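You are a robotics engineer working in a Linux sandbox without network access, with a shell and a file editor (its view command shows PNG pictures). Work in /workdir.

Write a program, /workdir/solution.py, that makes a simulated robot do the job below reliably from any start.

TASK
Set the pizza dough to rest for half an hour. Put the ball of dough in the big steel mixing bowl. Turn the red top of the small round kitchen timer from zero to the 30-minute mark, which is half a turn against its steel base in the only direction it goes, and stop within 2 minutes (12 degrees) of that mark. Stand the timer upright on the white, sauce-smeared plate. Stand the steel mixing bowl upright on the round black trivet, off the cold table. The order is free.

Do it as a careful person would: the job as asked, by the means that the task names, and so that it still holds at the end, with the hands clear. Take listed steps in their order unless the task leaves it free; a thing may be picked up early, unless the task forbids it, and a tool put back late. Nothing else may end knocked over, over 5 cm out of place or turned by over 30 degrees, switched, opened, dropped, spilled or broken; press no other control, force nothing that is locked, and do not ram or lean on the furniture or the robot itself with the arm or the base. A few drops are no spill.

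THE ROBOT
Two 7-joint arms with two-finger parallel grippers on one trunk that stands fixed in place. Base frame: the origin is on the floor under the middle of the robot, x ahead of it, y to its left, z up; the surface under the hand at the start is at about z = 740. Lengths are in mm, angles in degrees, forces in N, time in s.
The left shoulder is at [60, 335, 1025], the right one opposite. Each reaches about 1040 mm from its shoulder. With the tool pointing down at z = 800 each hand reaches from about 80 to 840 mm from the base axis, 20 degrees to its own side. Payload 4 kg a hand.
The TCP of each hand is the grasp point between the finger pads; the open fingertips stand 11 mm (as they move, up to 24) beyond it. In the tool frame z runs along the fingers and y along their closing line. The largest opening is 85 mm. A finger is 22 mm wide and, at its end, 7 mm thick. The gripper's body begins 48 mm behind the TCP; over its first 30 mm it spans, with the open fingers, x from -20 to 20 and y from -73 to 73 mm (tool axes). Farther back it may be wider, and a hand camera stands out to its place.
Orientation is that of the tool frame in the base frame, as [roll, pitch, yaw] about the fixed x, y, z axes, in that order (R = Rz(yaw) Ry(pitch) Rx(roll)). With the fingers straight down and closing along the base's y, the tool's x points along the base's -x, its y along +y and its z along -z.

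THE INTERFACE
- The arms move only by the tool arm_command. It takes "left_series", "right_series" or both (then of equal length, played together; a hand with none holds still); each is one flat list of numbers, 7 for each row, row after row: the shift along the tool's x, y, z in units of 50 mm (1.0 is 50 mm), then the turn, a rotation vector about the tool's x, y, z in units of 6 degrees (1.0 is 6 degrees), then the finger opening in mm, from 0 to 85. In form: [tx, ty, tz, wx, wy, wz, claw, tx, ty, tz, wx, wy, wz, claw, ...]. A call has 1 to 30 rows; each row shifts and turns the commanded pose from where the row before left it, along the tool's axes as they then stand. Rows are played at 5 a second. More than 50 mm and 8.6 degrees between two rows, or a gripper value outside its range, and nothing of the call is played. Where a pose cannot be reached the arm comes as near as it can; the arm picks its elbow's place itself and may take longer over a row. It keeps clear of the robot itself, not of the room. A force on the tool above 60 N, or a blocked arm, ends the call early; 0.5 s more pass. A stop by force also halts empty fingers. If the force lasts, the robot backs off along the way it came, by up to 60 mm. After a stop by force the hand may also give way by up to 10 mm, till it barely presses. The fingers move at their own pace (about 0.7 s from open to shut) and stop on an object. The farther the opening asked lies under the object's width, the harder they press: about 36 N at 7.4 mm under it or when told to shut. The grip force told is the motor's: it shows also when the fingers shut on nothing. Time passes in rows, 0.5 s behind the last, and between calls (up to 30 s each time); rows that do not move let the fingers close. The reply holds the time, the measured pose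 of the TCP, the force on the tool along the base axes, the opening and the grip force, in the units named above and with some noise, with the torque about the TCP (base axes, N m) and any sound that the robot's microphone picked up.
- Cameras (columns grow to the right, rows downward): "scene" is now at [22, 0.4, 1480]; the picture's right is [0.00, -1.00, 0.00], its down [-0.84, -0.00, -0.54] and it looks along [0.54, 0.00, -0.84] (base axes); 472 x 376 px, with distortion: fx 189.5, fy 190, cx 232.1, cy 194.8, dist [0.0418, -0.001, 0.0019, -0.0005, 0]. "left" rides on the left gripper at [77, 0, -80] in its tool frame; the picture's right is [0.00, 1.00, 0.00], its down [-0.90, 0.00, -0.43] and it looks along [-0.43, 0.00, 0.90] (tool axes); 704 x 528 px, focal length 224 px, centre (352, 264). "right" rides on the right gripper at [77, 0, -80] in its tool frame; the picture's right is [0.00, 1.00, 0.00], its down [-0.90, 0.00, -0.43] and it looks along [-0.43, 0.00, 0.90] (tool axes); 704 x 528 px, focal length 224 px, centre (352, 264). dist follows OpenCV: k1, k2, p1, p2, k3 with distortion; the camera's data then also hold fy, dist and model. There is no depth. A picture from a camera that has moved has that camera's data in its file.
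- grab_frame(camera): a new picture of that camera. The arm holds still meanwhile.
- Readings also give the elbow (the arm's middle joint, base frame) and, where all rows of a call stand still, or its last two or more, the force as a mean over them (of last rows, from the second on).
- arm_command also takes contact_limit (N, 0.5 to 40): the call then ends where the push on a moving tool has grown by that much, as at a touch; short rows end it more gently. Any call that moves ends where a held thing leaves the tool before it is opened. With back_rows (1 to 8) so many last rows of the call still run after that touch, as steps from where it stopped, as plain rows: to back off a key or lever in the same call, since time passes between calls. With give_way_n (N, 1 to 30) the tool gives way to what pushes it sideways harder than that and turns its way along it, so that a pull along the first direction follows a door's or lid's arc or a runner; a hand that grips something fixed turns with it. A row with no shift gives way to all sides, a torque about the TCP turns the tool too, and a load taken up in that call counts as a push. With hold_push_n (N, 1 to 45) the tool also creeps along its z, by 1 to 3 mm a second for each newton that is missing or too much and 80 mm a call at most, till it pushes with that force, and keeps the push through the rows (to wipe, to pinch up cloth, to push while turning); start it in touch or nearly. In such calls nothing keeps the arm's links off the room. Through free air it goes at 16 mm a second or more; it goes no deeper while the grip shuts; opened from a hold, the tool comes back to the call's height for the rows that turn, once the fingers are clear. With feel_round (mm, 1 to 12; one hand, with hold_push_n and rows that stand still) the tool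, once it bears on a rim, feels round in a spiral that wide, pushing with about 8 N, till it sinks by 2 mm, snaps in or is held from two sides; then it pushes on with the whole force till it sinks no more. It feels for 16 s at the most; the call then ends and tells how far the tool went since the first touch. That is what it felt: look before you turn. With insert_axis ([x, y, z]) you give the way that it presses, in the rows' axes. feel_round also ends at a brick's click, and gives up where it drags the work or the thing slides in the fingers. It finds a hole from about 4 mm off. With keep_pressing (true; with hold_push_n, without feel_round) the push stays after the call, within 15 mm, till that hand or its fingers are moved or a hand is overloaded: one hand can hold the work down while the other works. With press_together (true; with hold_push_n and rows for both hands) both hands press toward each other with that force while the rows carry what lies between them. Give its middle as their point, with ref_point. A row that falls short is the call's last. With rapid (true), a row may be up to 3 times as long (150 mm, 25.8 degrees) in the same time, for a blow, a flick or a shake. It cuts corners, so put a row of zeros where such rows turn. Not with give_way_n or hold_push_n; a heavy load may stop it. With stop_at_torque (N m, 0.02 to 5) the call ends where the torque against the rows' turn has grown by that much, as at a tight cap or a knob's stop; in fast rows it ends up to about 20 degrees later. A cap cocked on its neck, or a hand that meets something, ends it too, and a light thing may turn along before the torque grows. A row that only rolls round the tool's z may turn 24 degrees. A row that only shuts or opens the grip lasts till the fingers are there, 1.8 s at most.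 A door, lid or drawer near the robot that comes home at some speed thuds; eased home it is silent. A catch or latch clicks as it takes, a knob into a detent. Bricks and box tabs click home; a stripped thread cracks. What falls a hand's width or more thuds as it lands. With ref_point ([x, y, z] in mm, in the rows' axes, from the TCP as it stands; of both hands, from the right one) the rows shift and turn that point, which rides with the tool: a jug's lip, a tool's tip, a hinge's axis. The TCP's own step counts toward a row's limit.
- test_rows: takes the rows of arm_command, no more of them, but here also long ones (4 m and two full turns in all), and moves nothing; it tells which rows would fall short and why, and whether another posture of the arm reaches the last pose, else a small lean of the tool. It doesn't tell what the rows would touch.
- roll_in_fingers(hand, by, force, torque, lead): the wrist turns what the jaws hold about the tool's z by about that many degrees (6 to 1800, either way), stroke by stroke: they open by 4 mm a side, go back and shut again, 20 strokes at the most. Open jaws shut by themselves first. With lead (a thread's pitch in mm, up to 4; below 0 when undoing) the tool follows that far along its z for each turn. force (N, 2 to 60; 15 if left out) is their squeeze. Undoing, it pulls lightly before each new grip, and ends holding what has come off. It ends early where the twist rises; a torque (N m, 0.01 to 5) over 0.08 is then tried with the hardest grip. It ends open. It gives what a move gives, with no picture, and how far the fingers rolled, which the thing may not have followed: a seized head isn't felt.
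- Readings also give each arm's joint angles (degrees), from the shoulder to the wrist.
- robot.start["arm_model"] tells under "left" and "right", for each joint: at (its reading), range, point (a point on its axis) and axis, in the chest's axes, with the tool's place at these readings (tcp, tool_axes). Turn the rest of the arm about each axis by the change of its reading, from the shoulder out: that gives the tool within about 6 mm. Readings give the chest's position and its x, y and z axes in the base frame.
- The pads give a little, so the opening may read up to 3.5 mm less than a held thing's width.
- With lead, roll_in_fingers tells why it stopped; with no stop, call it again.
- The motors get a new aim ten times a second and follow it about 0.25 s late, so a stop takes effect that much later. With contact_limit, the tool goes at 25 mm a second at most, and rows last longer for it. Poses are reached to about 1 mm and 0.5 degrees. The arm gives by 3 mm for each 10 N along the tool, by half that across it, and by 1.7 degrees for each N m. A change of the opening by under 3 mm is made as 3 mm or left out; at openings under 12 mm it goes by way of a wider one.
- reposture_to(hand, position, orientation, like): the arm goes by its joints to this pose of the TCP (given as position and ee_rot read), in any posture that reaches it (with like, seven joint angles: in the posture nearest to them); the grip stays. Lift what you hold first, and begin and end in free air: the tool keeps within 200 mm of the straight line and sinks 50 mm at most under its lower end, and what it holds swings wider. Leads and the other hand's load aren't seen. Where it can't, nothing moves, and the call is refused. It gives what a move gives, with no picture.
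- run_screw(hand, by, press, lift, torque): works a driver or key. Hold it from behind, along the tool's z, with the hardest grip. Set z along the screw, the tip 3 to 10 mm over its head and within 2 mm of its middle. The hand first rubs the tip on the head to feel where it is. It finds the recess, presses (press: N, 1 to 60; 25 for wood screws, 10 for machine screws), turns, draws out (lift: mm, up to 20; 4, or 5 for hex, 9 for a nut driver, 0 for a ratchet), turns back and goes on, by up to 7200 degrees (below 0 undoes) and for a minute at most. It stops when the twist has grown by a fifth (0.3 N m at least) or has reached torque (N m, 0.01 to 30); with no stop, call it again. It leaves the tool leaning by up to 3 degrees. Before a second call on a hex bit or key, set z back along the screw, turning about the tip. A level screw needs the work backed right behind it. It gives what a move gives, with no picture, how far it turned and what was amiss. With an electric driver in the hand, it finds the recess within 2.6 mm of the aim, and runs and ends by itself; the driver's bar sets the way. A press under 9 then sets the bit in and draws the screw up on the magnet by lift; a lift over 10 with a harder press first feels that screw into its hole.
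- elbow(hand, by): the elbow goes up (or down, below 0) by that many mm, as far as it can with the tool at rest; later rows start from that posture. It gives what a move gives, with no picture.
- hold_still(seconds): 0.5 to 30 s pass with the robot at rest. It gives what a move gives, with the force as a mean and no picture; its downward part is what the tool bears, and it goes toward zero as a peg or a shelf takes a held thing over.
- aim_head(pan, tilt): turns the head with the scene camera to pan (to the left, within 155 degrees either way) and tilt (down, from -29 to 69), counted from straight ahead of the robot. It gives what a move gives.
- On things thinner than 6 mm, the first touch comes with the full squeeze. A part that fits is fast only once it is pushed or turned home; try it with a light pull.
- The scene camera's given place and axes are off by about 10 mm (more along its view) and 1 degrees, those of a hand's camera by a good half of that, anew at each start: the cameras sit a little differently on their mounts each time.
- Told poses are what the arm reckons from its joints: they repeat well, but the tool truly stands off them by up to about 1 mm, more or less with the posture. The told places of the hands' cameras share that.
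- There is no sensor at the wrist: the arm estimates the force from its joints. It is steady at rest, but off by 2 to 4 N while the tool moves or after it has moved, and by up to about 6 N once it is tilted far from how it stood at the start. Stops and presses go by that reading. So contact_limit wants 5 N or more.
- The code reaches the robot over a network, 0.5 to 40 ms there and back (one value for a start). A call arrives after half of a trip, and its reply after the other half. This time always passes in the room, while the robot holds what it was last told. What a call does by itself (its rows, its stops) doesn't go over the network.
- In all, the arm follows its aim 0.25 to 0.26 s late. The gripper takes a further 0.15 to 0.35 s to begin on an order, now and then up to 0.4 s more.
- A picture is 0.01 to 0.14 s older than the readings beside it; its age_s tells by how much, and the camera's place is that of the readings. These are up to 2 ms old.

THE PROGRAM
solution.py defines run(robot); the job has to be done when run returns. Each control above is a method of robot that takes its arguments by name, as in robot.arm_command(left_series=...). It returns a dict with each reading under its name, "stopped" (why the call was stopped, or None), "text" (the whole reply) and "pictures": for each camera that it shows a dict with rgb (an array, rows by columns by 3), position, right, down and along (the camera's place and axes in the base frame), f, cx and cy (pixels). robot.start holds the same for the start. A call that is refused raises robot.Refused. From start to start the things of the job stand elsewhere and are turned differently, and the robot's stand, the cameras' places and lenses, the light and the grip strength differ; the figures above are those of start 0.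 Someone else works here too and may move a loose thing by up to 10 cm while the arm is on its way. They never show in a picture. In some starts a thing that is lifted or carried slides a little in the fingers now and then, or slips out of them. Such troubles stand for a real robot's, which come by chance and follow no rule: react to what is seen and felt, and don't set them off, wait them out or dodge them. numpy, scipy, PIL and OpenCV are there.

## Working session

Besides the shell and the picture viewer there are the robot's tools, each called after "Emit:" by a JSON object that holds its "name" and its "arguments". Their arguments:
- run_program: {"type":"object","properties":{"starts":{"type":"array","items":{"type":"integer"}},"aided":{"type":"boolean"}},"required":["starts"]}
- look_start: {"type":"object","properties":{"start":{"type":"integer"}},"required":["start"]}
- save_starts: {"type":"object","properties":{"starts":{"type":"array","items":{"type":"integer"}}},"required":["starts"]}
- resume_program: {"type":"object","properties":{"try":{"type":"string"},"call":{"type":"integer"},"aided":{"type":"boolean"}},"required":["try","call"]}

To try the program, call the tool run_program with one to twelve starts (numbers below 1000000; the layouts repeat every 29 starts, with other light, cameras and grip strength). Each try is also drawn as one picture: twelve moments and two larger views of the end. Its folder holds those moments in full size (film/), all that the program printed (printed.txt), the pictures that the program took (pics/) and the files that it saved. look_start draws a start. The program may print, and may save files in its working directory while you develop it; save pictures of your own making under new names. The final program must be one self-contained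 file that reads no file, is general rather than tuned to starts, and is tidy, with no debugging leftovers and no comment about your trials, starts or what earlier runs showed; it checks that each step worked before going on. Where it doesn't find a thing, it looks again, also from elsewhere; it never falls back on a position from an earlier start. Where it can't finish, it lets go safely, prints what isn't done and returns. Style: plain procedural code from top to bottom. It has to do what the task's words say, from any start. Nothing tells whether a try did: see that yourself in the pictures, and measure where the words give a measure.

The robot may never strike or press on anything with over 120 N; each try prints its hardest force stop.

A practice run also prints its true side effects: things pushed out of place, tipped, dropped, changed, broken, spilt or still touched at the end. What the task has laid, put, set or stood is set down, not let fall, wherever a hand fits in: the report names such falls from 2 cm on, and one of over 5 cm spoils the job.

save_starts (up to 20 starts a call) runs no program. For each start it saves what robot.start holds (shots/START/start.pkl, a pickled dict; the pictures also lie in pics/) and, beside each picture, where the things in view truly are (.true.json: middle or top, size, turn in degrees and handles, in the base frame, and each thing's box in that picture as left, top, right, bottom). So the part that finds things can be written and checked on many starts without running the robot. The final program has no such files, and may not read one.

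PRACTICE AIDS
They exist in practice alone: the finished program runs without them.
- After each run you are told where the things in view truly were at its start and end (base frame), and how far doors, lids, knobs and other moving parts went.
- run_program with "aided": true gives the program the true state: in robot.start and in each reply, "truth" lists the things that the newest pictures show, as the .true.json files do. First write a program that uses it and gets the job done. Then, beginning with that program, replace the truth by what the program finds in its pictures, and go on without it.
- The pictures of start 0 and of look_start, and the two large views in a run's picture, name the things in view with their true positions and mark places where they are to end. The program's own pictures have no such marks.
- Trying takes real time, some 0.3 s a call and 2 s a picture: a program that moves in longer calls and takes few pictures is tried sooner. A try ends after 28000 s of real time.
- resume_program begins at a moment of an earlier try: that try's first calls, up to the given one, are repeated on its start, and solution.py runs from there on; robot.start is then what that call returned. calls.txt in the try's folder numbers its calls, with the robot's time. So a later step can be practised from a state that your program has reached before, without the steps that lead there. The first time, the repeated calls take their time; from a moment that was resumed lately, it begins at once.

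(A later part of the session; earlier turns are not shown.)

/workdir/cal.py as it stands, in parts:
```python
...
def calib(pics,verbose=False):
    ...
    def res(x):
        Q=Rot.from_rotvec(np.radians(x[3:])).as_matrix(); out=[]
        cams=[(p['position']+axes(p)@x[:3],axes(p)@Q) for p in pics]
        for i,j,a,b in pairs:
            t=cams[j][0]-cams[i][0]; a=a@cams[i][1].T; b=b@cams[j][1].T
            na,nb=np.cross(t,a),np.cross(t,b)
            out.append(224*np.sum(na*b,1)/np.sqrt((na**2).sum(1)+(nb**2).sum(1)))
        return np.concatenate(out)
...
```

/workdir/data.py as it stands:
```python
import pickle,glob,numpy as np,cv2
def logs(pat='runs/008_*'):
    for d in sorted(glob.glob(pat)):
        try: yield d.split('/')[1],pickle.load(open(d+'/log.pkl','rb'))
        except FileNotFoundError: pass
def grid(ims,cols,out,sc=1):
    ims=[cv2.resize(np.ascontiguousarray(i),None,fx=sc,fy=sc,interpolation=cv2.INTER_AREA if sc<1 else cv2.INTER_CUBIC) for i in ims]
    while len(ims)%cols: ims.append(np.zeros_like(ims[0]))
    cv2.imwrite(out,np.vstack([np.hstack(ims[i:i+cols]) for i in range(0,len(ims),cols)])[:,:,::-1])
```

```bash
cd /workdir; mkdir -p src; cat > src/a_head.py <<'E'
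"""Rest the pizza dough: dough into the bowl, bowl onto the trivet, timer on the plate at 30 minutes.

Lengths are in mm, angles in degrees and forces in N, in the robot's base frame. The place of a
thing is the middle of its foot. The timer runs down by itself, so it is wound last.
"""
from types import SimpleNamespace

import cv2
import numpy as np
from scipy import ndimage
from scipy.optimize import least_squares
from scipy.spatial.transform import Rotation

# The table and the things on it.
TABLE_Z = 740.0
WORK_MIDDLE, WORK_HALF = (670.0, -30.0), (330.0, 510.0)
BOWL_RADIUS, BOWL_WALL_RADIUS, BOWL_HEIGHT = 129.0, 121.0, 125.0
PLATE_RADIUS, PLATE_HEIGHT, PLATE_FLOOR = 99.0, 20.0, 6.0
TRIVET_RADIUS, TRIVET_HEIGHT = 90.0, 18.0
DOUGH_RADIUS, DOUGH_HEIGHT = 60.0, 57.0
TIMER_RADIUS, TIMER_HEIGHT = 31.0, 62.0
TIMER_CAP = [(31.0, 48.0), (31.0, 54.0), (29.0, 58.5), (24.0, 61.5)]  # outline: radius, height
TIMER_MARK, TIMER_RUN_DOWN = 180.0, 0.1  # degrees, and degrees a second

# The robot.
HANDS = ("left", "right")
SIDE = {"left": 1.0, "right": -1.0}
UP = np.array([0.0, 0.0, 1.0])
OPEN = 85.0
WRIST_TO_TCP = 310.0
WRIST_RANGE = (290.0, 718.0)  # distances from the shoulder that keep the elbow off its stops
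CAMERA_AT = np.array([77.0, 0.0, -80.0])
CAMERA_AXES = np.array([[0.0, -0.9032, -0.4292], [1.0, 0.0, 0.0], [0.0, -0.4292, 0.9032]])
# Straight edges in the outline of one half of the open gripper, in the tool frame.
GRIPPER_EDGES = np.array([[[11.4, 43.4, 8.5], [11.6, 48.7, 8.1]],
                          [[-6.1, 42.6, 11.5], [5.9, 42.6, 11.6]],
                          [[-10.4, 42.6, -24.0], [-10.1, 42.6, 8.0]],
                          [[10.7, 10.0, -47.8], [10.9, 15.0, -47.9]],
                          [[11.8, 74.3, -38.5], [13.1, 71.9, -51.5]]])


class Unfinished(Exception):
    """A step of the job can't be done."""


# ---------------------------------------------------------------- geometry

def turn_about(axis, degrees):
    return Rotation.from_euler(axis, degrees, degrees=True).as_matrix()


def direction(degrees):
    """Level unit vectors at these bearings."""
    angle = np.radians(degrees)
    return np.stack([np.cos(angle), np.sin(angle), np.zeros_like(angle)], axis=-1)


def bearing(vector):
    return np.degrees(np.arctan2(vector[1], vector[0]))


def wrap(degrees, period=360.0):
    return (degrees + period / 2) % period - period / 2


def apart(a, b):
    """Level distance between two points."""
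    return float(np.hypot(a[0] - b[0], a[1] - b[1]))


def at_height(point, z):
    return np.array([point[0], point[1], z], dtype=float)


def rings(place, outline):
    """Points on a round thing whose outline is a list of (radius, height)."""
    around = direction(np.arange(0.0, 360.0, 7.5))
    return np.concatenate([place + radius * around + height * UP for radius, height in outline])


def tool_axes(heading, tilt):
    """The tool with level jaws, its fingers tilted from straight down toward the heading."""
    return turn_about("z", heading) @ turn_about("y", -tilt) @ turn_about("x", 180)


E
cat > src/b_see.py <<'E'
# ---------------------------------------------------------------- cameras

def project(view, points):
    """Pixels (column, row) of points in the base frame."""
    local = (points - view.position) @ view.axes
    flat = local[..., :2] / np.maximum(local[..., 2:], 1.0)
    spread = np.minimum((flat ** 2).sum(axis=-1, keepdims=True), 9.0)
    flat = flat * (1 + view.dist[0] * spread + view.dist[1] * spread ** 2)
    return np.clip(flat * view.focal + view.middle, -9000, 9000)


def sample(image, pixels):
    pixels = pixels.astype(np.float32)
    return cv2.remap(image, pixels[..., 0], pixels[..., 1], cv2.INTER_LINEAR)


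def hide(view, points):
    """Mark the part of a view that a convex body covers as not to be used."""
    outline = cv2.convexHull(project(view, points).astype(np.int32))
    cv2.fillConvexPoly(view.usable, outline, 0.0)


def fit_camera_mount(pictures):
    """How a hand camera sits on its mount (shift, then turn), from the open gripper's outline."""
    grey = np.mean([picture["rgb"] for picture in pictures], axis=(0, 3))
    grey = cv2.GaussianBlur(grey, (0, 0), 0.8) + 15
    focal, middle = pictures[0]["f"], np.array([pictures[0]["cx"], pictures[0]["cy"]]) - 0.5
    edges = np.concatenate([GRIPPER_EDGES, GRIPPER_EDGES[:, ::-1] * [1, -1, 1]])
    points = np.linspace(edges[:, 0], edges[:, 1], 4, axis=1).reshape(-1, 3)
    points = (points - CAMERA_AT) @ CAMERA_AXES

    def pixels(shift, turn=(0.0, 0.0, 0.0)):
        local = (points - shift) @ Rotation.from_rotvec(turn, degrees=True).as_matrix()
        return local[..., :2] / local[..., 2:] * focal + middle

    def level(where):
        return ndimage.map_coordinates(grey, [where[..., 1], where[..., 0]], order=1, cval=np.nan)

    along = pixels(0.0)[3::4] - pixels(0.0)[::4]
    outward = np.repeat(along[:, ::-1] * [1, -1] / np.linalg.norm(along, axis=1)[:, None], 4, axis=0)
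    across = np.arange(-20.0, 20.1, 1.25)
    shifts = np.stack(np.meshgrid(across, across, 1.6 * across), axis=-1).reshape(-1, 1, 3)
    tried = pixels(shifts)
    contrast = np.nan_to_num(np.log(level(tried + 3 * outward) / level(tried - 3 * outward)))
    mount = np.append(shifts[np.clip(contrast, -0.4, 0.4).sum(axis=1).argmax()], np.zeros(3))
    for reach in (5.0, 3.0, 2.0):
        steps = np.arange(-reach, reach, 0.1)[:, None, None]
        tried = pixels(mount[:3], mount[3:]) + steps * outward
        rise = np.nan_to_num(level(tried + outward) - level(tried - outward))
        seen = tried[rise.argmax(axis=0), np.arange(len(points))]
        weighted = outward * np.clip(rise.max(axis=0) / 20, 0, 1)[:, None]
        mount = least_squares(lambda m: np.append(((pixels(m[:3], m[3:]) - seen) * weighted).sum(axis=1),
                                                  0.7 * m[3:]), mount, loss="soft_l1", f_scale=0.4).x
    return mount


def make_view(picture, mount, table_colour):
    """A picture with its true camera pose, and its colours as shares of the sunlit table's."""
    axes = np.column_stack([picture["right"], picture["down"], picture["along"]])
    colour = (picture["rgb"].astype(np.float32) + 4) / np.float32(table_colour)
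    return SimpleNamespace(position=picture["position"] + axes @ mount[:3],
                           axes=axes @ Rotation.from_rotvec(mount[3:], degrees=True).as_matrix(),
                           focal=np.array([picture["f"], picture.get("fy", picture["f"])]),
                           middle=np.array([picture["cx"], picture["cy"]]) - 0.5,
                           dist=picture.get("dist", (0.0, 0.0)),
                           colour=cv2.GaussianBlur(colour, (0, 0), 0.6),
                           usable=np.ones(colour.shape[:2], np.float32))


def hide_gripper(view, position, axes, gap):
    half = gap / 2
    tip = 13 + 13 * np.sqrt(max(0.0, 1 - gap / OPEN))
    parts = [[(x, y, z) for x in (-12, 12) for y, z in ((half - 1, tip), (half + 9, tip),
                                                        (half - 1, -28), (half + 15, -28))],
             [(x, y, z) for x in (-20, 20) for y, z in ((half + 2, tip - 38), (half + 38, tip - 42),
                                                        (10, -62), (76, -80), (10, -80))],
             [(x, y, z) for y in (0, 38) for x, z in ((-13, -46), (13, -46), (38, -66), (38, -80))]]
    for part in parts:
        for side in (1, -1):
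            hide(view, position + (np.array(part) * [1, side, 1]) @ axes.T)


def hide_bowl(view, place):
    hide(view, rings(place, [(55, 0), (88, 20), (110, 50), (122, 85), (133, 119), (133, 128)]))


def level_grid(middle, half, z):
    """Points 2 mm apart on a level plane."""
    x = middle[0] + np.arange(-half[0], half[0] + 1, 2.0)
    y = middle[1] + np.arange(-half[1], half[1] + 1, 2.0)
    return np.stack(np.meshgrid(x, y, [z], indexing="ij"), axis=-1)[:, :, 0]


def from_above(view, grid):
    """The view's colours at the grid's points, and where they can be used."""
    pixels = project(view, grid)
    usable = cv2.erode(sample(view.usable, pixels), np.ones((3, 3))) > 0.99
    return np.maximum(sample(view.colour, pixels), 0.02), usable


def measure_table_colour(view):
    colour, usable = from_above(view, level_grid(WORK_MIDDLE, (250, 350), TABLE_Z))
    colour = colour[usable]
    low, high = np.percentile(colour[:, 1], [45, 75])
    return np.median(colour[(colour[:, 1] >= low) & (colour[:, 1] <= high)], axis=0)


# ---------------------------------------------------------------- finding things

def redness(colour):
    return (colour[..., 0] - colour[..., 1]) / (colour[..., 0] + colour[..., 1])


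def search_grid(near, radius, z):
    """The plane to search: round a thing's last place, or the whole work area."""
    if near is None:
        return level_grid(WORK_MIDDLE, np.add(WORK_HALF, radius), z)
    return level_grid(near, (radius + 130, radius + 130), z)


def offsets(radius):
    """Offsets of the grid's points round a middle, as complex numbers."""
    steps = 2.0 * np.arange(-(radius // 2) - 4, radius // 2 + 5)
    return steps[:, None] + 1j * steps[None, :]


def spread_over(values, kernel):
    return cv2.filter2D(values.astype(np.float32), -1, kernel.astype(np.float32),
                        borderType=cv2.BORDER_CONSTANT)


def share_within(marked, seen, inner, outer):
    """For each middle, the marked share of what is seen between two radii."""
    distance = np.abs(offsets(outer))
    band = (distance >= inner) & (distance <= outer)
    return spread_over(marked, band) / (spread_over(seen, band) + 1)


def circle_match(tops, radii):
    """For each middle, how well edges follow circles of these radii, and how much of them is seen."""
    edges, seen = 0.0, 0.0
    for colour, usable in tops:
        level = np.log(colour + 0.1)
        slope = cv2.Scharr(level, cv2.CV_32F, 0, 1) + 1j * cv2.Scharr(level, cv2.CV_32F, 1, 0)
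        doubled = ((slope / 32) ** 2).mean(axis=2)
        edges = edges + usable * doubled / (np.abs(doubled) + 0.02 ** 2)
        seen = seen + usable
    around = offsets(max(radii))
    line = sum(np.exp(-0.5 * ((np.abs(around) - radius) / 1.5) ** 2) for radius in radii)
    line = line / line.sum()
    pattern = line * np.exp(2j * np.angle(around))
    cover = spread_over(seen, line)
    match = spread_over(edges.real, pattern.real) + spread_over(edges.imag, pattern.imag)
    return match / (cover + 0.15)


def best_place(grid, score, least, foot):
    best = np.unravel_index(score.argmax(), score.shape)
    DBG.append(round(float(score[best]), 2))
    return at_height(grid[best], foot) if score[best] >= least else None


def find_bowl(views, near=None, foot=TABLE_Z):
    """The bowl, by the two edges of its flat rim."""
    grid = search_grid(near, BOWL_RADIUS, foot + BOWL_HEIGHT - 1)
    match = circle_match([from_above(view, grid) for view in views], (BOWL_WALL_RADIUS, BOWL_RADIUS))
    return best_place(grid, match, 0.4, foot)


def find_plate(views, near=None, foot=TABLE_Z):
    """The plate: a circle of its size with red smears inside."""
    grid = search_grid(near, PLATE_RADIUS, foot + PLATE_HEIGHT - 1)
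    tops = [from_above(view, grid) for view in views]
    smears = sum(usable * (redness(colour) > 0.04) for colour, usable in tops)
    smeared = share_within(smears, sum(usable * 1 for _, usable in tops), 0, 70)
    return best_place(grid, circle_match(tops, (PLATE_RADIUS,)) * (smeared > 0.04), 0.35, foot)


def find_trivet(views, near=None, foot=TABLE_Z):
    """The trivet: a circle of its size with a black hoop just inside."""
    grid = search_grid(near, TRIVET_RADIUS, foot + TRIVET_HEIGHT - 4)
    tops = [from_above(view, grid) for view in views]
    black = sum(usable * np.clip(2.6 - 3 * colour[..., 2], 0, 1) for colour, usable in tops)
    hoop = share_within(black, sum(usable * 1 for _, usable in tops), TRIVET_RADIUS - 8, TRIVET_RADIUS - 1)
    return best_place(grid, circle_match(tops, (TRIVET_RADIUS,)) * hoop, 0.35, foot)


def patches(mask):
    count, labels, stats, _ = cv2.connectedComponentsWithStats(mask.astype(np.uint8))
    return [labels == n for n in range(1, count) if stats[n, cv2.CC_STAT_AREA] > 150]


def find_dough(views, near=None, foot=TABLE_Z):
    """The dough: a smooth, compact, cream-coloured patch of about its size."""
    grid = search_grid(near, DOUGH_RADIUS, foot + DOUGH_HEIGHT / 2)
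    found = []
    for view in views:
        colour, usable = from_above(view, grid)
        level = np.log(cv2.GaussianBlur(colour, (0, 0), 1.0))
        bright = level[..., 1]
        cream = level[..., 0] - level[..., 2] - 0.6 * np.minimum(bright, 0)  # shade is blue
        mask = usable & (cream + 0.3 * np.maximum(bright, 0) > 0.14) & (bright > -0.75)
        mask = ndimage.binary_opening(mask & (redness(colour) < 0.07), iterations=3)
        rough = np.abs(np.log(colour[..., 1]) - bright)
        for patch in patches(mask):
            outline = cv2.convexHull(grid[patch][:, :2].astype(np.float32))
            moments = cv2.moments(outline)
            size = moments["m00"] / (np.pi * DOUGH_RADIUS ** 2)
            filled = 4 * patch.sum() / max(moments["m00"], 1.0)
            width, length = sorted(cv2.minAreaRect(outline)[1])
            DBG.append((grid[patch].mean(0)[:2].round(), np.round([size, filled, width, length, np.median(cream[patch]), 100*np.median(rough[patch]), np.percentile(bright[patch],80)], 2).tolist()))
            if (0.6 < size < 1.8 and filled > 0.8 and width > 80 and length < 185
                    and np.median(cream[patch]) > 0.09 and np.median(rough[patch]) < 0.02):
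                middle = np.array([moments["m10"], moments["m01"]]) / moments["m00"]
                found.append((abs(np.log(size)) - filled, at_height(middle, foot)))
    return min(found, key=lambda item: item[0])[1] if found else None


def fit_timer_cap(view, patch, grid, usable, foot):
    """Place the model of the red cap so that its outline matches a red patch; also give the misfit."""
    ways = direction(np.arange(0.0, 360.0, 10.0)).T
    reach = grid[patch] @ ways
    free = ndimage.binary_erosion(usable, iterations=2)[patch][reach.argmax(axis=0)]
    if free.mean() < 0.4:
        return None, np.inf

    def misfit(middle):
        rays = rings(at_height(middle, foot), TIMER_CAP) - view.position
        shadow = view.position + rays * (grid[0, 0, 2] - view.position[2]) / rays[:, 2:]
        return ((shadow @ ways).max(axis=0) - reach.max(axis=0))[free]

    fit = least_squares(misfit, grid[patch].mean(axis=0)[:2], loss="soft_l1", f_scale=0.7)
    return at_height(fit.x, foot), np.abs(fit.fun).mean()


def find_timer(views, near=None, foot=TABLE_Z):
    """The upright timer, by the outline of its red cap."""
    grid = search_grid(near, TIMER_RADIUS, foot + TIMER_HEIGHT - 8)
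    found = []
    for view in views:
        colour, usable = from_above(view, grid)
        red = usable & (redness(colour) > 0.27) & (colour[..., 2] > 0.7 * colour[..., 1])
        for patch in patches(ndimage.binary_opening(red)):
            place, misfit = fit_timer_cap(view, patch, grid, usable, foot)
            DBG.append((place, round(misfit, 2)))
            if misfit < 2.5:
                found.append((misfit, place))
    return min(found, key=lambda item: item[0])[1] if found else None


E
cat > ev.py <<'E'
from data import *
import time,sys
np.set_printoptions(precision=1, suppress=True, linewidth=200)
DBG=[]
exec(open('src/a_head.py').read()+open('src/b_see.py').read())
def prep(L):
    mt={};tc={}
    for c in ('left','right','scene'):
        mt[c]=fit_camera_mount([e['pic'] for e in L if e['cam']==c and e['tag'] in ('start','survey')]) if c!='scene' else np.zeros(6)
        e=[e for e in L if e['cam']==c and e['tag']=='survey'][0]
        v=make_view(e['pic'],mt[c],np.ones(3))
        if c!='scene': hide_gripper(v,*e['pose'],85)
        tc[c]=measure_table_colour(v)
    for e in L:
        c=e['cam']; e['view']=make_view(e['pic'],mt[c],tc[c])
        if c!='scene': hide_gripper(e['view'],*e['pose'],61 if e['tag'] in('held','carry') else 85)
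    return mt,tc
N={'bowl':'steel mixing bowl','plate':'side plate','trivet':'trivet','dough':'dough ball','timer':'kitchen timer'}
if __name__=='__main__':
  for n,L in logs():
    if n.endswith('12'): continue
    t=time.time(); mt,tc=prep(L); print(n,mt['right'],tc['right'],round(time.time()-t,1))
    for k in sys.argv[1:]:
        out=[]
        for e in L:
            if e['tag']=='survey' or e['tag'].startswith(k) or (k,e['tag']) in (('plate','carry'),('timer','held'),('timer','scan')):
                T=e['truth'][N[k]]; c=np.array(T['centre']); foot=T.get('foot_top_z',[740])[0]
                DBG.clear(); v=e['view']; u=v.usable.copy()
                if k!='bowl': hide_bowl(v,at_height(e['truth'][N['bowl']]['centre'],740))
                p=globals()['find_'+k]([v],None if e['tag']=='survey' else c+[31,17,0],foot); v.usable=u
                d=DBG
                if k=='timer' and p is not None: d=[x[1] for x in DBG if x[0] is not None and apart(x[0],p)<1]
                if k=='dough' and p is not None: d=''
                out.append(f"{e['tag'][:2]}{e['cam'][0]} {None if p is None else (p-c)[:2]} {' '.join(map(str,d))}")
        print('  ',k,' | '.join(out))
E
time python3 ev.py bowl plate trivet dough timer | cut -c1-420
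```

```text
008_start1 [ 1.5 -0.9  5.   0.4 -0.   0.1] [196.7 195.1 189.2] 0.7
   bowl sul [2. 0.] 0.71 | sur None 0.39 | sus None 0.4 | bol [2. 0.] 0.75
   plate sul [2. 2.] 0.69 | sur [0. 0.] 0.72 | sus [-6.  4.] 0.74 | plr [0. 2.] 0.71 | car [0. 2.] 0.44
   trivet sul [ 4. -5.] 0.71 | sur [ 2. -1.] 0.7 | sus [-14.   7.] 0.69 | trr [-1. -1.] 0.74
   dough sul None (array([358., 131.]), [0.78, 0.73, 80.57, 173.93, 0.35, 0.91, -0.45]) (array([318., 356.]), [1.25, 1.0, 98.0, 210.0, 0.33, 0.66, -0.19]) (array([ 388., -169.]), [1.61, 0.93, 81.79, 301.75, 0.33, 0.48, -0.19]) (array([408., 253.]), [0.11, 1.09, 28.0, 56.0, 0.35, 1.01, -0.2]) (array([586., -23.]), [0.07, 1.06, 31.11, 32.53, 0.21, 2.04, -0.32]) (array([ 665., -291.]), [0.08, 0.98, 24.0, 53.27, 0.25, 2.
   timer sul None (array([607.9, -43.6, 740. ]), np.float64(3.5)) | sur [ 0.6 -0.1] 1.88 | sus None (array([598.2, -43.2, 740. ]), np.float64(4.97)) | tir [0.3 0.6] 1.98 | tir [0.6 1.2] 2.08 | scr None (array([ 559.9, -342.1,  746. ]), np.float64(2.59)) | scr None (array([ 561.9, -341.6,  746. ]), np.float64(3.03)) | scr [ 1.3 -0.6] 2.47 | scr [0.3 1.7] 2.48 | scr [-2.4  1.2] 2.44 | scr None (array([ 551.1, -337.1,  
008_start16 [2.4 5.  2.3 0.4 0.6 1. ] [186.1 185.3 181.6] 0.6
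   bowl sul [-8. -4.] 0.57 | sur None 0.39 | sus [-276. -582.] 0.42 | bol [0. 4.] 0.53
   plate sul [0. 9.] 0.64 | sur [ 0. -1.] 0.72 | sus [12.  9.] 0.73 | plr [0. 2.] 0.72 | car [2. 2.] 0.6
   trivet sul [-4.  4.] 0.62 | sur [2. 0.] 0.67 | sus [4. 4.] 0.61 | trr [ 1. -1.] 0.71
   dough sul [-505.1  346.8]  | sur [-265.4 -547. ]  | sus [-8.3  1. ]  | dol [-5.4  2. ] 
   timer sul None (array([ 594.9, -119.2,  740. ]), np.float64(4.15)) | sur [ 0.4 -0.7] 2.02 | sus None (array([ 604.4, -125.4,  740. ]), np.float64(4.42)) | tir [0.4 0.9] 2.03 | tir [0.7 1.1] 2.06 | scr None (array([ 528.6, -334.4,  746. ]), np.float64(2.53)) | scr None (array([ 532.7, -334.5,  746. ]), np.float64(3.03)) | scr None (array([ 533.4, -330.4,  746. ]), np.float64(2.7)) | scr [0.5 2.2] 2.33 | scr [-2.2  
008_start24 [-2.9  4.8  4.6  0.2  0.2  0.5] [164.7 154.1 149.1] 0.5
   bowl sul [0. 0.] 0.68 | sur [-2. -4.] 0.52 | sus None 0.3 | bol [ 0. -2.] 0.73
   plate sul [ 3. -3.] 0.69 | sur [-1. -1.] 0.75 | sus [-15.   3.] 0.67 | plr [0. 0.] 0.71 | car [0. 2.] 0.47
   trivet sul [ 6. -8.] 0.73 | sur [0. 2.] 0.74 | sus [-38.   8.] 0.57 | trr [1. 1.] 0.74
   dough sul [-454.6  343.1]  | sur [-237.6 -546.2]  | sus [-45.9  -2. ]  | dol None (array([753.,  11.]), [1.41, 0.81, 110.53, 200.08, 0.16, 0.67, 0.2]) (array([ 680., -139.]), [0.07, 0.95, 32.53, 33.94, 0.31, 7.02, -0.26]) (array([ 743., -148.]), [0.05, 1.2, 12.0, 50.0, 0.37, 11.46, -0.35]) (array([ 774., -144.]), [0.24, 0.9, 46.0, 70.0, 0.38, 7.03, -0.39]) (array([921.,  50.]), [0.12, 1.0, 25.3, 74.0, 0.23, 1.43, 
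   timer sul [-0.2 -2.5] 1.87 | sur None (array([510.2, 110. , 740. ]), np.float64(3.25)) (array([1037.5, -340.6,  740. ]), np.float64(4.91)) | sus None (array([487.9, 101.9, 740. ]), np.float64(5.18)) (array([ 987.8, -319.5,  740. ]), np.float64(8.18)) | tir [0.9 0.8] 2.12 | tir [0.6 1.3] 2.25 | scr None (array([ 466.4, -271.2,  746. ]), np.float64(2.69)) | scr None (array([ 469.1, -270.6,  746. ]), np.float64(2.79)
008_start27 [ 6.2  5.5 23.7  0.3 -0.4 -0.2] [214.3 211.1 210.2] 0.5
   bowl sul [0. 1.] 0.75 | sur None 0.34 | sus [-8. -5.] 0.41 | bol [0. 2.] 0.74
   plate sul [1. 6.] 0.67 | sur [1. 2.] 0.75 | sus [ 3. -8.] 0.73 | plr [2. 2.] 0.7 | car [2. 2.] 0.59
   trivet sul [0. 2.] 0.66 | sur [2. 4.] 0.7 | sus [-4. -2.] 0.61 | trr [1. 1.] 0.72
   dough sul None (array([ 343., -216.]), [1.37, 0.71, 92.0, 280.0, 0.31, 0.22, -0.19]) (array([316., 353.]), [1.17, 1.0, 92.0, 200.0, 0.33, 0.26, -0.2]) (array([339., 131.]), [0.21, 0.83, 36.87, 94.56, 0.35, 1.14, -0.47]) (array([ 710., -151.]), [0.77, 0.89, 103.24, 113.14, 0.39, 4.58, -0.44]) (array([ 701., -217.]), [0.08, 0.79, 20.87, 56.29, 0.38, 4.35, -0.46]) (array([751.,  28.]), [0.58, 0.87, 70.14, 121.75, 0.1
   timer sul None (None, inf) | sur [0.1 0.5] 1.29 | sus None (array([413.3,  40.9, 740. ]), np.float64(2.64)) (None, inf) | tir [0.8 2.1] 1.89 | tir [1.4 2.2] 1.8 | scr [-0.4 -2.9] 2.44 | scr None (array([ 480.6, -364.8,  746. ]), np.float64(2.65)) | scr [2.4 2.4] 2.13 | scr [1.7 3.5] 2.35 | scr None (array([ 476.3, -358.8,  746. ]), np.float64(2.6)) | scr None (array([ 472.9, -362.6,  746. ]), np.float64(3.43)) | h
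008_start5 [-0.   1.3  0.4  0.3 -0.5 -0.3] [172.5 174.1 169.2] 0.5
   bowl sul [ 8. -3.] 0.67 | sur [10.  3.] 0.4 | sus [  0. -31.] 0.44 | bol [ 4. -2.] 0.65
   plate sul [ 3. -5.] 0.72 | sur [5. 1.] 0.77 | sus [ -5. -23.] 0.68 | plr [4. 2.] 0.67 | car [4. 0.] 0.49
   trivet sul [ 10. -14.] 0.7 | sur [10.  2.] 0.65 | sus [ -4. -28.] 0.62 | trr [ 5. -1.] 0.69
   dough sul [250.8 541.2]  | sur [-427.4  367.2]  | sus [-10.6 -27.9]  | dol None (array([627., -34.]), [0.09, 1.01, 31.11, 41.01, 0.21, 2.11, -0.23]) (array([ 706., -189.]), [0.08, 0.9, 16.12, 70.03, 0.25, 6.85, -0.2]) (array([740., -26.]), [0.21, 0.92, 52.28, 59.51, 0.17, 0.62, 0.22]) (array([ 777., -189.]), [0.55, 0.98, 82.0, 98.0, 0.32, 7.29, -0.27]) (array([798., -30.]), [0.2, 0.79, 39.6, 76.37, 0.12, 0.27, 0.2
   timer sul None (array([598.3, -21.2, 740. ]), np.float64(2.93)) | sur [6.7 2.3] 2.03 | sus None (array([592.5, -43.2, 740. ]), np.float64(4.51)) (None, inf) | tir [4.  0.7] 2.07 | tir None (array([593.7, -64.7, 740. ]), np.float64(3.65)) | scr [-0.3 -2.8] 2.31 | scr None (array([ 531.3, -102.5,  740. ]), np.float64(2.69)) | scr [ 3.7 -0.1] 2.13 | scr None (array([530.4, -96.7, 740. ]), np.float64(2.6)) | scr None 
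008_start7 [ 1.1 -2.9 -0.6  0.7 -0.5  0.2] [198.2 196.7 194.6] 0.4
   bowl sul [ 1. -1.] 0.64 | sur [1. 1.] 0.43 | sus [-35.  -7.] 0.42 | bol [0. 0.] 0.75
   plate sul [ 4. -1.] 0.68 | sur [2. 1.] 0.75 | sus [-20.   9.] 0.7 | plr [2. 2.] 0.71 | car [2. 4.] 0.44
   trivet sul [ 7. -6.] 0.72 | sur [ 1. 10.] 0.69 | sus [-37.  18.] 0.64 | trr [3. 1.] 0.72
   dough sul None (array([359., 130.]), [0.75, 0.7, 80.23, 170.9, 0.36, 0.68, -0.47]) (array([317., 357.]), [1.26, 1.0, 98.0, 212.0, 0.35, 0.44, -0.21]) (array([ 385., -174.]), [1.86, 0.81, 93.82, 306.53, 0.35, 0.29, -0.22]) (array([407., 248.]), [0.12, 1.09, 30.0, 58.0, 0.37, 0.95, -0.21]) (array([801.,  29.]), [0.55, 0.82, 62.8, 127.44, 0.2, 0.81, 0.09]) (array([ 986., -283.]), [0.48, 0.87, 74.39, 99.67, 0.28, 0.76
   timer sul [-0.7 -3.5] 1.03 | sur None (array([464.4, 104.5, 740. ]), np.float64(2.59)) | sus None (array([440.3, 101.7, 740. ]), np.float64(4.61)) (array([1045. , -304.9,  740. ]), np.float64(2.99)) | tir [1.6 3.1] 2.03 | tir [1.4 1.7] 2.05 | scr None (array([ 495.2, -212.2,  746. ]), np.float64(2.65)) | scr None (array([ 498.9, -212.4,  746. ]), np.float64(2.96)) | scr None (array([ 499.1, -208.5,  746. ]), np.fl
008_start9 [ -1.5  -6.7 -13.3   0.4  -0.4   0. ] [170.4 177.2 183.2] 0.5
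   bowl sul [1. 2.] 0.71 | sur [3. 2.] 0.48 | sus [ 25. -10.] 0.42 | bol [0. 2.] 0.74
   plate sul [1. 9.] 0.67 | sur [1. 1.] 0.79 | sus [ 17. -15.] 0.59 | plr [2. 0.] 0.78 | car [0. 0.] 0.61
   trivet sul [2. 2.] 0.66 | sur [0. 4.] 0.7 | sus [ 34. -20.] 0.56 | trr [1. 1.] 0.72
   dough sul [-5.5  4.5]  | sur [-387.2 -496.7]  | sus [ 17.1 -12.2]  | dol [-1.6 -0.4] 
   timer sul None (array([522.1,  33.4, 740. ]), np.float64(2.84)) | sur None (array([524. ,  30.2, 740. ]), np.float64(2.52)) | sus None (array([537.5,  22.2, 740. ]), np.float64(2.65)) | tir None (array([525. ,  31.4, 740. ]), np.float64(3.01)) | tir None (array([524.5,  31.1, 740. ]), np.float64(3.11)) | scr None (array([ 513.9, -213. ,  746. ]), np.float64(3.28)) | scr None (array([ 518.8, -212.9,  746. ]), np.fl
real	0m12.462s
user	0m12.394s
sys	0m0.470s
```

```bash
cd /workdir && ls && cat src/a_head.py && cat src/b_see.py
```

```text
cal.pkl
cal.py
cal2.pkl
cal2.py
cal3.pkl
cal3.py
data.py
e1.py
e2.py
e3.py
e4.py
e5.py
e6.py
e7.py
ev.py
kin.py
lib0.py
libk.py
mont.py
pics
runs
shots
solution.py
src
start0
tl.py
"""Rest the pizza dough: dough into the bowl, bowl onto the trivet, timer on the plate at 30 minutes.

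Lengths are in mm, angles in degrees and forces in N, in the robot's base frame. The place of a
thing is the middle of its foot. The timer runs down by itself, so it is wound last.
"""
from types import SimpleNamespace

import cv2
import numpy as np
from scipy import ndimage
from scipy.optimize import least_squares
from scipy.spatial.transform import Rotation

# The table and the things on it.
TABLE_Z = 740.0
WORK_MIDDLE, WORK_HALF = (670.0, -30.0), (330.0, 510.0)
BOWL_RADIUS, BOWL_WALL_RADIUS, BOWL_HEIGHT = 129.0, 121.0, 125.0
PLATE_RADIUS, PLATE_HEIGHT, PLATE_FLOOR = 99.0, 20.0, 6.0
TRIVET_RADIUS, TRIVET_HEIGHT = 90.0, 18.0
DOUGH_RADIUS, DOUGH_HEIGHT = 60.0, 57.0
TIMER_RADIUS, TIMER_HEIGHT = 31.0, 62.0
TIMER_CAP = [(31.0, 48.0), (31.0, 54.0), (29.0, 58.5), (24.0, 61.5)]  # outline: radius, height
TIMER_MARK, TIMER_RUN_DOWN = 180.0, 0.1  # degrees, and degrees a second

# The robot.
HANDS = ("left", "right")
SIDE = {"left": 1.0, "right": -1.0}
UP = np.array([0.0, 0.0, 1.0])
OPEN = 85.0
WRIST_TO_TCP = 310.0
WRIST_RANGE = (290.0, 718.0)  # distances from the shoulder that keep the elbow off its stops
CAMERA_AT = np.array([77.0, 0.0, -80.0])
CAMERA_AXES = np.array([[0.0, -0.9032, -0.4292], [1.0, 0.0, 0.0], [0.0, -0.4292, 0.9032]])
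# Straight edges in the outline of one half of the open gripper, in the tool frame.
GRIPPER_EDGES = np.array([[[11.4, 43.4, 8.5], [11.6, 48.7, 8.1]],
                          [[-6.1, 42.6, 11.5], [5.9, 42.6, 11.6]],
                          [[-10.4, 42.6, -24.0], [-10.1, 42.6, 8.0]],
                          [[10.7, 10.0, -47.8], [10.9, 15.0, -47.9]],
                          [[11.8, 74.3, -38.5], [13.1, 71.9, -51.5]]])


class Unfinished(Exception):
    """A step of the job can't be done."""


# ---------------------------------------------------------------- geometry

def turn_about(axis, degrees):
    return Rotation.from_euler(axis, degrees, degrees=True).as_matrix()


def direction(degrees):
    """Level unit vectors at these bearings."""
    angle = np.radians(degrees)
    return np.stack([np.cos(angle), np.sin(angle), np.zeros_like(angle)], axis=-1)


def bearing(vector):
    return np.degrees(np.arctan2(vector[1], vector[0]))


def wrap(degrees, period=360.0):
    return (degrees + period / 2) % period - period / 2


def apart(a, b):
    """Level distance between two points."""
    return float(np.hypot(a[0] - b[0], a[1] - b[1]))


def at_height(point, z):
    return np.array([point[0], point[1], z], dtype=float)


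def rings(place, outline):
    """Points on a round thing whose outline is a list of (radius, height)."""
    around = direction(np.arange(0.0, 360.0, 7.5))
    return np.concatenate([place + radius * around + height * UP for radius, height in outline])


def tool_axes(heading, tilt):
    """The tool with level jaws, its fingers tilted from straight down toward the heading."""
    return turn_about("z", heading) @ turn_about("y", -tilt) @ turn_about("x", 180)


# ---------------------------------------------------------------- cameras

def project(view, points):
    """Pixels (column, row) of points in the base frame."""
    local = (points - view.position) @ view.axes
    flat = local[..., :2] / np.maximum(local[..., 2:], 1.0)
    spread = np.minimum((flat ** 2).sum(axis=-1, keepdims=True), 9.0)
    flat = flat * (1 + view.dist[0] * spread + view.dist[1] * spread ** 2)
    return np.clip(flat * view.focal + view.middle, -9000, 9000)


def sample(image, pixels):
    pixels = pixels.astype(np.float32)
    return cv2.remap(image, pixels[..., 0], pixels[..., 1], cv2.INTER_LINEAR)


def hide(view, points):
    """Mark the part of a view that a convex body covers as not to be used."""
    outline = cv2.convexHull(project(view, points).astype(np.int32))
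    cv2.fillConvexPoly(view.usable, outline, 0.0)


def fit_camera_mount(pictures):
    """How a hand camera sits on its mount (shift, then turn), from the open gripper's outline."""
    grey = np.mean([picture["rgb"] for picture in pictures], axis=(0, 3))
    grey = cv2.GaussianBlur(grey, (0, 0), 0.8) + 15
    focal, middle = pictures[0]["f"], np.array([pictures[0]["cx"], pictures[0]["cy"]]) - 0.5
    edges = np.concatenate([GRIPPER_EDGES, GRIPPER_EDGES[:, ::-1] * [1, -1, 1]])
    points = np.linspace(edges[:, 0], edges[:, 1], 4, axis=1).reshape(-1, 3)
    points = (points - CAMERA_AT) @ CAMERA_AXES

    def pixels(shift, turn=(0.0, 0.0, 0.0)):
        local = (points - shift) @ Rotation.from_rotvec(turn, degrees=True).as_matrix()
        return local[..., :2] / local[..., 2:] * focal + middle

    def level(where):
        return ndimage.map_coordinates(grey, [where[..., 1], where[..., 0]], order=1, cval=np.nan)

    along = pixels(0.0)[3::4] - pixels(0.0)[::4]
    outward = np.repeat(along[:, ::-1] * [1, -1] / np.linalg.norm(along, axis=1)[:, None], 4, axis=0)
    across = np.arange(-20.0, 20.1, 1.25)
    shifts = np.stack(np.meshgrid(across, across, 1.6 * across), axis=-1).reshape(-1, 1, 3)
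    tried = pixels(shifts)
    contrast = np.nan_to_num(np.log(level(tried + 3 * outward) / level(tried - 3 * outward)))
    mount = np.append(shifts[np.clip(contrast, -0.4, 0.4).sum(axis=1).argmax()], np.zeros(3))
    for reach in (5.0, 3.0, 2.0):
        steps = np.arange(-reach, reach, 0.1)[:, None, None]
        tried = pixels(mount[:3], mount[3:]) + steps * outward
        rise = np.nan_to_num(level(tried + outward) - level(tried - outward))
        seen = tried[rise.argmax(axis=0), np.arange(len(points))]
        weighted = outward * np.clip(rise.max(axis=0) / 20, 0, 1)[:, None]
        mount = least_squares(lambda m: np.append(((pixels(m[:3], m[3:]) - seen) * weighted).sum(axis=1),
                                                  0.7 * m[3:]), mount, loss="soft_l1", f_scale=0.4).x
    return mount


def make_view(picture, mount, table_colour):
    """A picture with its true camera pose, and its colours as shares of the sunlit table's."""
    axes = np.column_stack([picture["right"], picture["down"], picture["along"]])
    colour = (picture["rgb"].astype(np.float32) + 4) / np.float32(table_colour)
    return SimpleNamespace(position=picture["position"] + axes @ mount[:3],
                           axes=axes @ Rotation.from_rotvec(mount[3:], degrees=True).as_matrix(),
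                           focal=np.array([picture["f"], picture.get("fy", picture["f"])]),
                           middle=np.array([picture["cx"], picture["cy"]]) - 0.5,
                           dist=picture.get("dist", (0.0, 0.0)),
                           colour=cv2.GaussianBlur(colour, (0, 0), 0.6),
                           usable=np.ones(colour.shape[:2], np.float32))


def hide_gripper(view, position, axes, gap):
    half = gap / 2
    tip = 13 + 13 * np.sqrt(max(0.0, 1 - gap / OPEN))
    parts = [[(x, y, z) for x in (-12, 12) for y, z in ((half - 1, tip), (half + 9, tip),
                                                        (half - 1, -28), (half + 15, -28))],
             [(x, y, z) for x in (-20, 20) for y, z in ((half + 2, tip - 38), (half + 38, tip - 42),
                                                        (10, -62), (76, -80), (10, -80))],
             [(x, y, z) for y in (0, 38) for x, z in ((-13, -46), (13, -46), (38, -66), (38, -80))]]
    for part in parts:
        for side in (1, -1):
            hide(view, position + (np.array(part) * [1, side, 1]) @ axes.T)


def hide_bowl(view, place):
    hide(view, rings(place, [(55, 0), (88, 20), (110, 50), (122, 85), (133, 119), (133, 128)]))


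def level_grid(middle, half, z):
    """Points 2 mm apart on a level plane."""
    x = middle[0] + np.arange(-half[0], half[0] + 1, 2.0)
    y = middle[1] + np.arange(-half[1], half[1] + 1, 2.0)
    return np.stack(np.meshgrid(x, y, [z], indexing="ij"), axis=-1)[:, :, 0]


def from_above(view, grid):
    """The view's colours at the grid's points, and where they can be used."""
    pixels = project(view, grid)
    usable = cv2.erode(sample(view.usable, pixels), np.ones((3, 3))) > 0.99
    return np.maximum(sample(view.colour, pixels), 0.02), usable


def measure_table_colour(view):
    colour, usable = from_above(view, level_grid(WORK_MIDDLE, (250, 350), TABLE_Z))
    colour = colour[usable]
    low, high = np.percentile(colour[:, 1], [45, 75])
    return np.median(colour[(colour[:, 1] >= low) & (colour[:, 1] <= high)], axis=0)


# ---------------------------------------------------------------- finding things

def redness(colour):
    return (colour[..., 0] - colour[..., 1]) / (colour[..., 0] + colour[..., 1])


def search_grid(near, radius, z):
    """The plane to search: round a thing's last place, or the whole work area."""
    if near is None:
        return level_grid(WORK_MIDDLE, np.add(WORK_HALF, radius), z)
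    return level_grid(near, (radius + 130, radius + 130), z)


def offsets(radius):
    """Offsets of the grid's points round a middle, as complex numbers."""
    steps = 2.0 * np.arange(-(radius // 2) - 4, radius // 2 + 5)
    return steps[:, None] + 1j * steps[None, :]


def spread_over(values, kernel):
    return cv2.filter2D(values.astype(np.float32), -1, kernel.astype(np.float32),
                        borderType=cv2.BORDER_CONSTANT)


def share_within(marked, seen, inner, outer):
    """For each middle, the marked share of what is seen between two radii."""
    distance = np.abs(offsets(outer))
    band = (distance >= inner) & (distance <= outer)
    return spread_over(marked, band) / (spread_over(seen, band) + 1)


def circle_match(tops, radii):
    """For each middle, how well edges follow circles of these radii, and how much of them is seen."""
    edges, seen = 0.0, 0.0
    for colour, usable in tops:
        level = np.log(colour + 0.1)
        slope = cv2.Scharr(level, cv2.CV_32F, 0, 1) + 1j * cv2.Scharr(level, cv2.CV_32F, 1, 0)
        doubled = ((slope / 32) ** 2).mean(axis=2)
        edges = edges + usable * doubled / (np.abs(doubled) + 0.02 ** 2)
        seen = seen + usable
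    around = offsets(max(radii))
    line = sum(np.exp(-0.5 * ((np.abs(around) - radius) / 1.5) ** 2) for radius in radii)
    line = line / line.sum()
    pattern = line * np.exp(2j * np.angle(around))
    cover = spread_over(seen, line)
    match = spread_over(edges.real, pattern.real) + spread_over(edges.imag, pattern.imag)
    return match / (cover + 0.15)


def best_place(grid, score, least, foot):
    best = np.unravel_index(score.argmax(), score.shape)
    DBG.append(round(float(score[best]), 2))
    return at_height(grid[best], foot) if score[best] >= least else None


def find_bowl(views, near=None, foot=TABLE_Z):
    """The bowl, by the two edges of its flat rim."""
    grid = search_grid(near, BOWL_RADIUS, foot + BOWL_HEIGHT - 1)
    match = circle_match([from_above(view, grid) for view in views], (BOWL_WALL_RADIUS, BOWL_RADIUS))
    return best_place(grid, match, 0.4, foot)


def find_plate(views, near=None, foot=TABLE_Z):
    """The plate: a circle of its size with red smears inside."""
    grid = search_grid(near, PLATE_RADIUS, foot + PLATE_HEIGHT - 1)
    tops = [from_above(view, grid) for view in views]
    smears = sum(usable * (redness(colour) > 0.04) for colour, usable in tops)
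    smeared = share_within(smears, sum(usable * 1 for _, usable in tops), 0, 70)
    return best_place(grid, circle_match(tops, (PLATE_RADIUS,)) * (smeared > 0.04), 0.35, foot)


def find_trivet(views, near=None, foot=TABLE_Z):
    """The trivet: a circle of its size with a black hoop just inside."""
    grid = search_grid(near, TRIVET_RADIUS, foot + TRIVET_HEIGHT - 4)
    tops = [from_above(view, grid) for view in views]
    black = sum(usable * np.clip(2.6 - 3 * colour[..., 2], 0, 1) for colour, usable in tops)
    hoop = share_within(black, sum(usable * 1 for _, usable in tops), TRIVET_RADIUS - 8, TRIVET_RADIUS - 1)
    return best_place(grid, circle_match(tops, (TRIVET_RADIUS,)) * hoop, 0.35, foot)


def patches(mask):
    count, labels, stats, _ = cv2.connectedComponentsWithStats(mask.astype(np.uint8))
    return [labels == n for n in range(1, count) if stats[n, cv2.CC_STAT_AREA] > 150]


def find_dough(views, near=None, foot=TABLE_Z):
    """The dough: a smooth, compact, cream-coloured patch of about its size."""
    grid = search_grid(near, DOUGH_RADIUS, foot + DOUGH_HEIGHT / 2)
    found = []
    for view in views:
        colour, usable = from_above(view, grid)
        level = np.log(cv2.GaussianBlur(colour, (0, 0), 1.0))
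        bright = level[..., 1]
        cream = level[..., 0] - level[..., 2] - 0.6 * np.minimum(bright, 0)  # shade is blue
        mask = usable & (cream + 0.3 * np.maximum(bright, 0) > 0.14) & (bright > -0.75)
        mask = ndimage.binary_opening(mask & (redness(colour) < 0.07), iterations=3)
        rough = np.abs(np.log(colour[..., 1]) - bright)
        for patch in patches(mask):
            outline = cv2.convexHull(grid[patch][:, :2].astype(np.float32))
            moments = cv2.moments(outline)
            size = moments["m00"] / (np.pi * DOUGH_RADIUS ** 2)
            filled = 4 * patch.sum() / max(moments["m00"], 1.0)
            width, length = sorted(cv2.minAreaRect(outline)[1])
            DBG.append((grid[patch].mean(0)[:2].round(), np.round([size, filled, width, length, np.median(cream[patch]), 100*np.median(rough[patch]), np.percentile(bright[patch],80)], 2).tolist()))
            if (0.6 < size < 1.8 and filled > 0.8 and width > 80 and length < 185
                    and np.median(cream[patch]) > 0.09 and np.median(rough[patch]) < 0.02):
                middle = np.array([moments["m10"], moments["m01"]]) / moments["m00"]
                found.append((abs(np.log(size)) - filled, at_height(middle, foot)))
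    return min(found, key=lambda item: item[0])[1] if found else None


def fit_timer_cap(view, patch, grid, usable, foot):
    """Place the model of the red cap so that its outline matches a red patch; also give the misfit."""
    ways = direction(np.arange(0.0, 360.0, 10.0)).T
    reach = grid[patch] @ ways
    free = ndimage.binary_erosion(usable, iterations=2)[patch][reach.argmax(axis=0)]
    if free.mean() < 0.4:
        return None, np.inf

    def misfit(middle):
        rays = rings(at_height(middle, foot), TIMER_CAP) - view.position
        shadow = view.position + rays * (grid[0, 0, 2] - view.position[2]) / rays[:, 2:]
        return ((shadow @ ways).max(axis=0) - reach.max(axis=0))[free]

    fit = least_squares(misfit, grid[patch].mean(axis=0)[:2], loss="soft_l1", f_scale=0.7)
    return at_height(fit.x, foot), np.abs(fit.fun).mean()


def find_timer(views, near=None, foot=TABLE_Z):
    """The upright timer, by the outline of its red cap."""
    grid = search_grid(near, TIMER_RADIUS, foot + TIMER_HEIGHT - 8)
    found = []
    for view in views:
        colour, usable = from_above(view, grid)
        red = usable & (redness(colour) > 0.27) & (colour[..., 2] > 0.7 * colour[..., 1])
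        for patch in patches(ndimage.binary_opening(red)):
            place, misfit = fit_timer_cap(view, patch, grid, usable, foot)
            DBG.append((place, round(misfit, 2)))
            if misfit < 2.5:
                found.append((misfit, place))
    return min(found, key=lambda item: item[0])[1] if found else None
```

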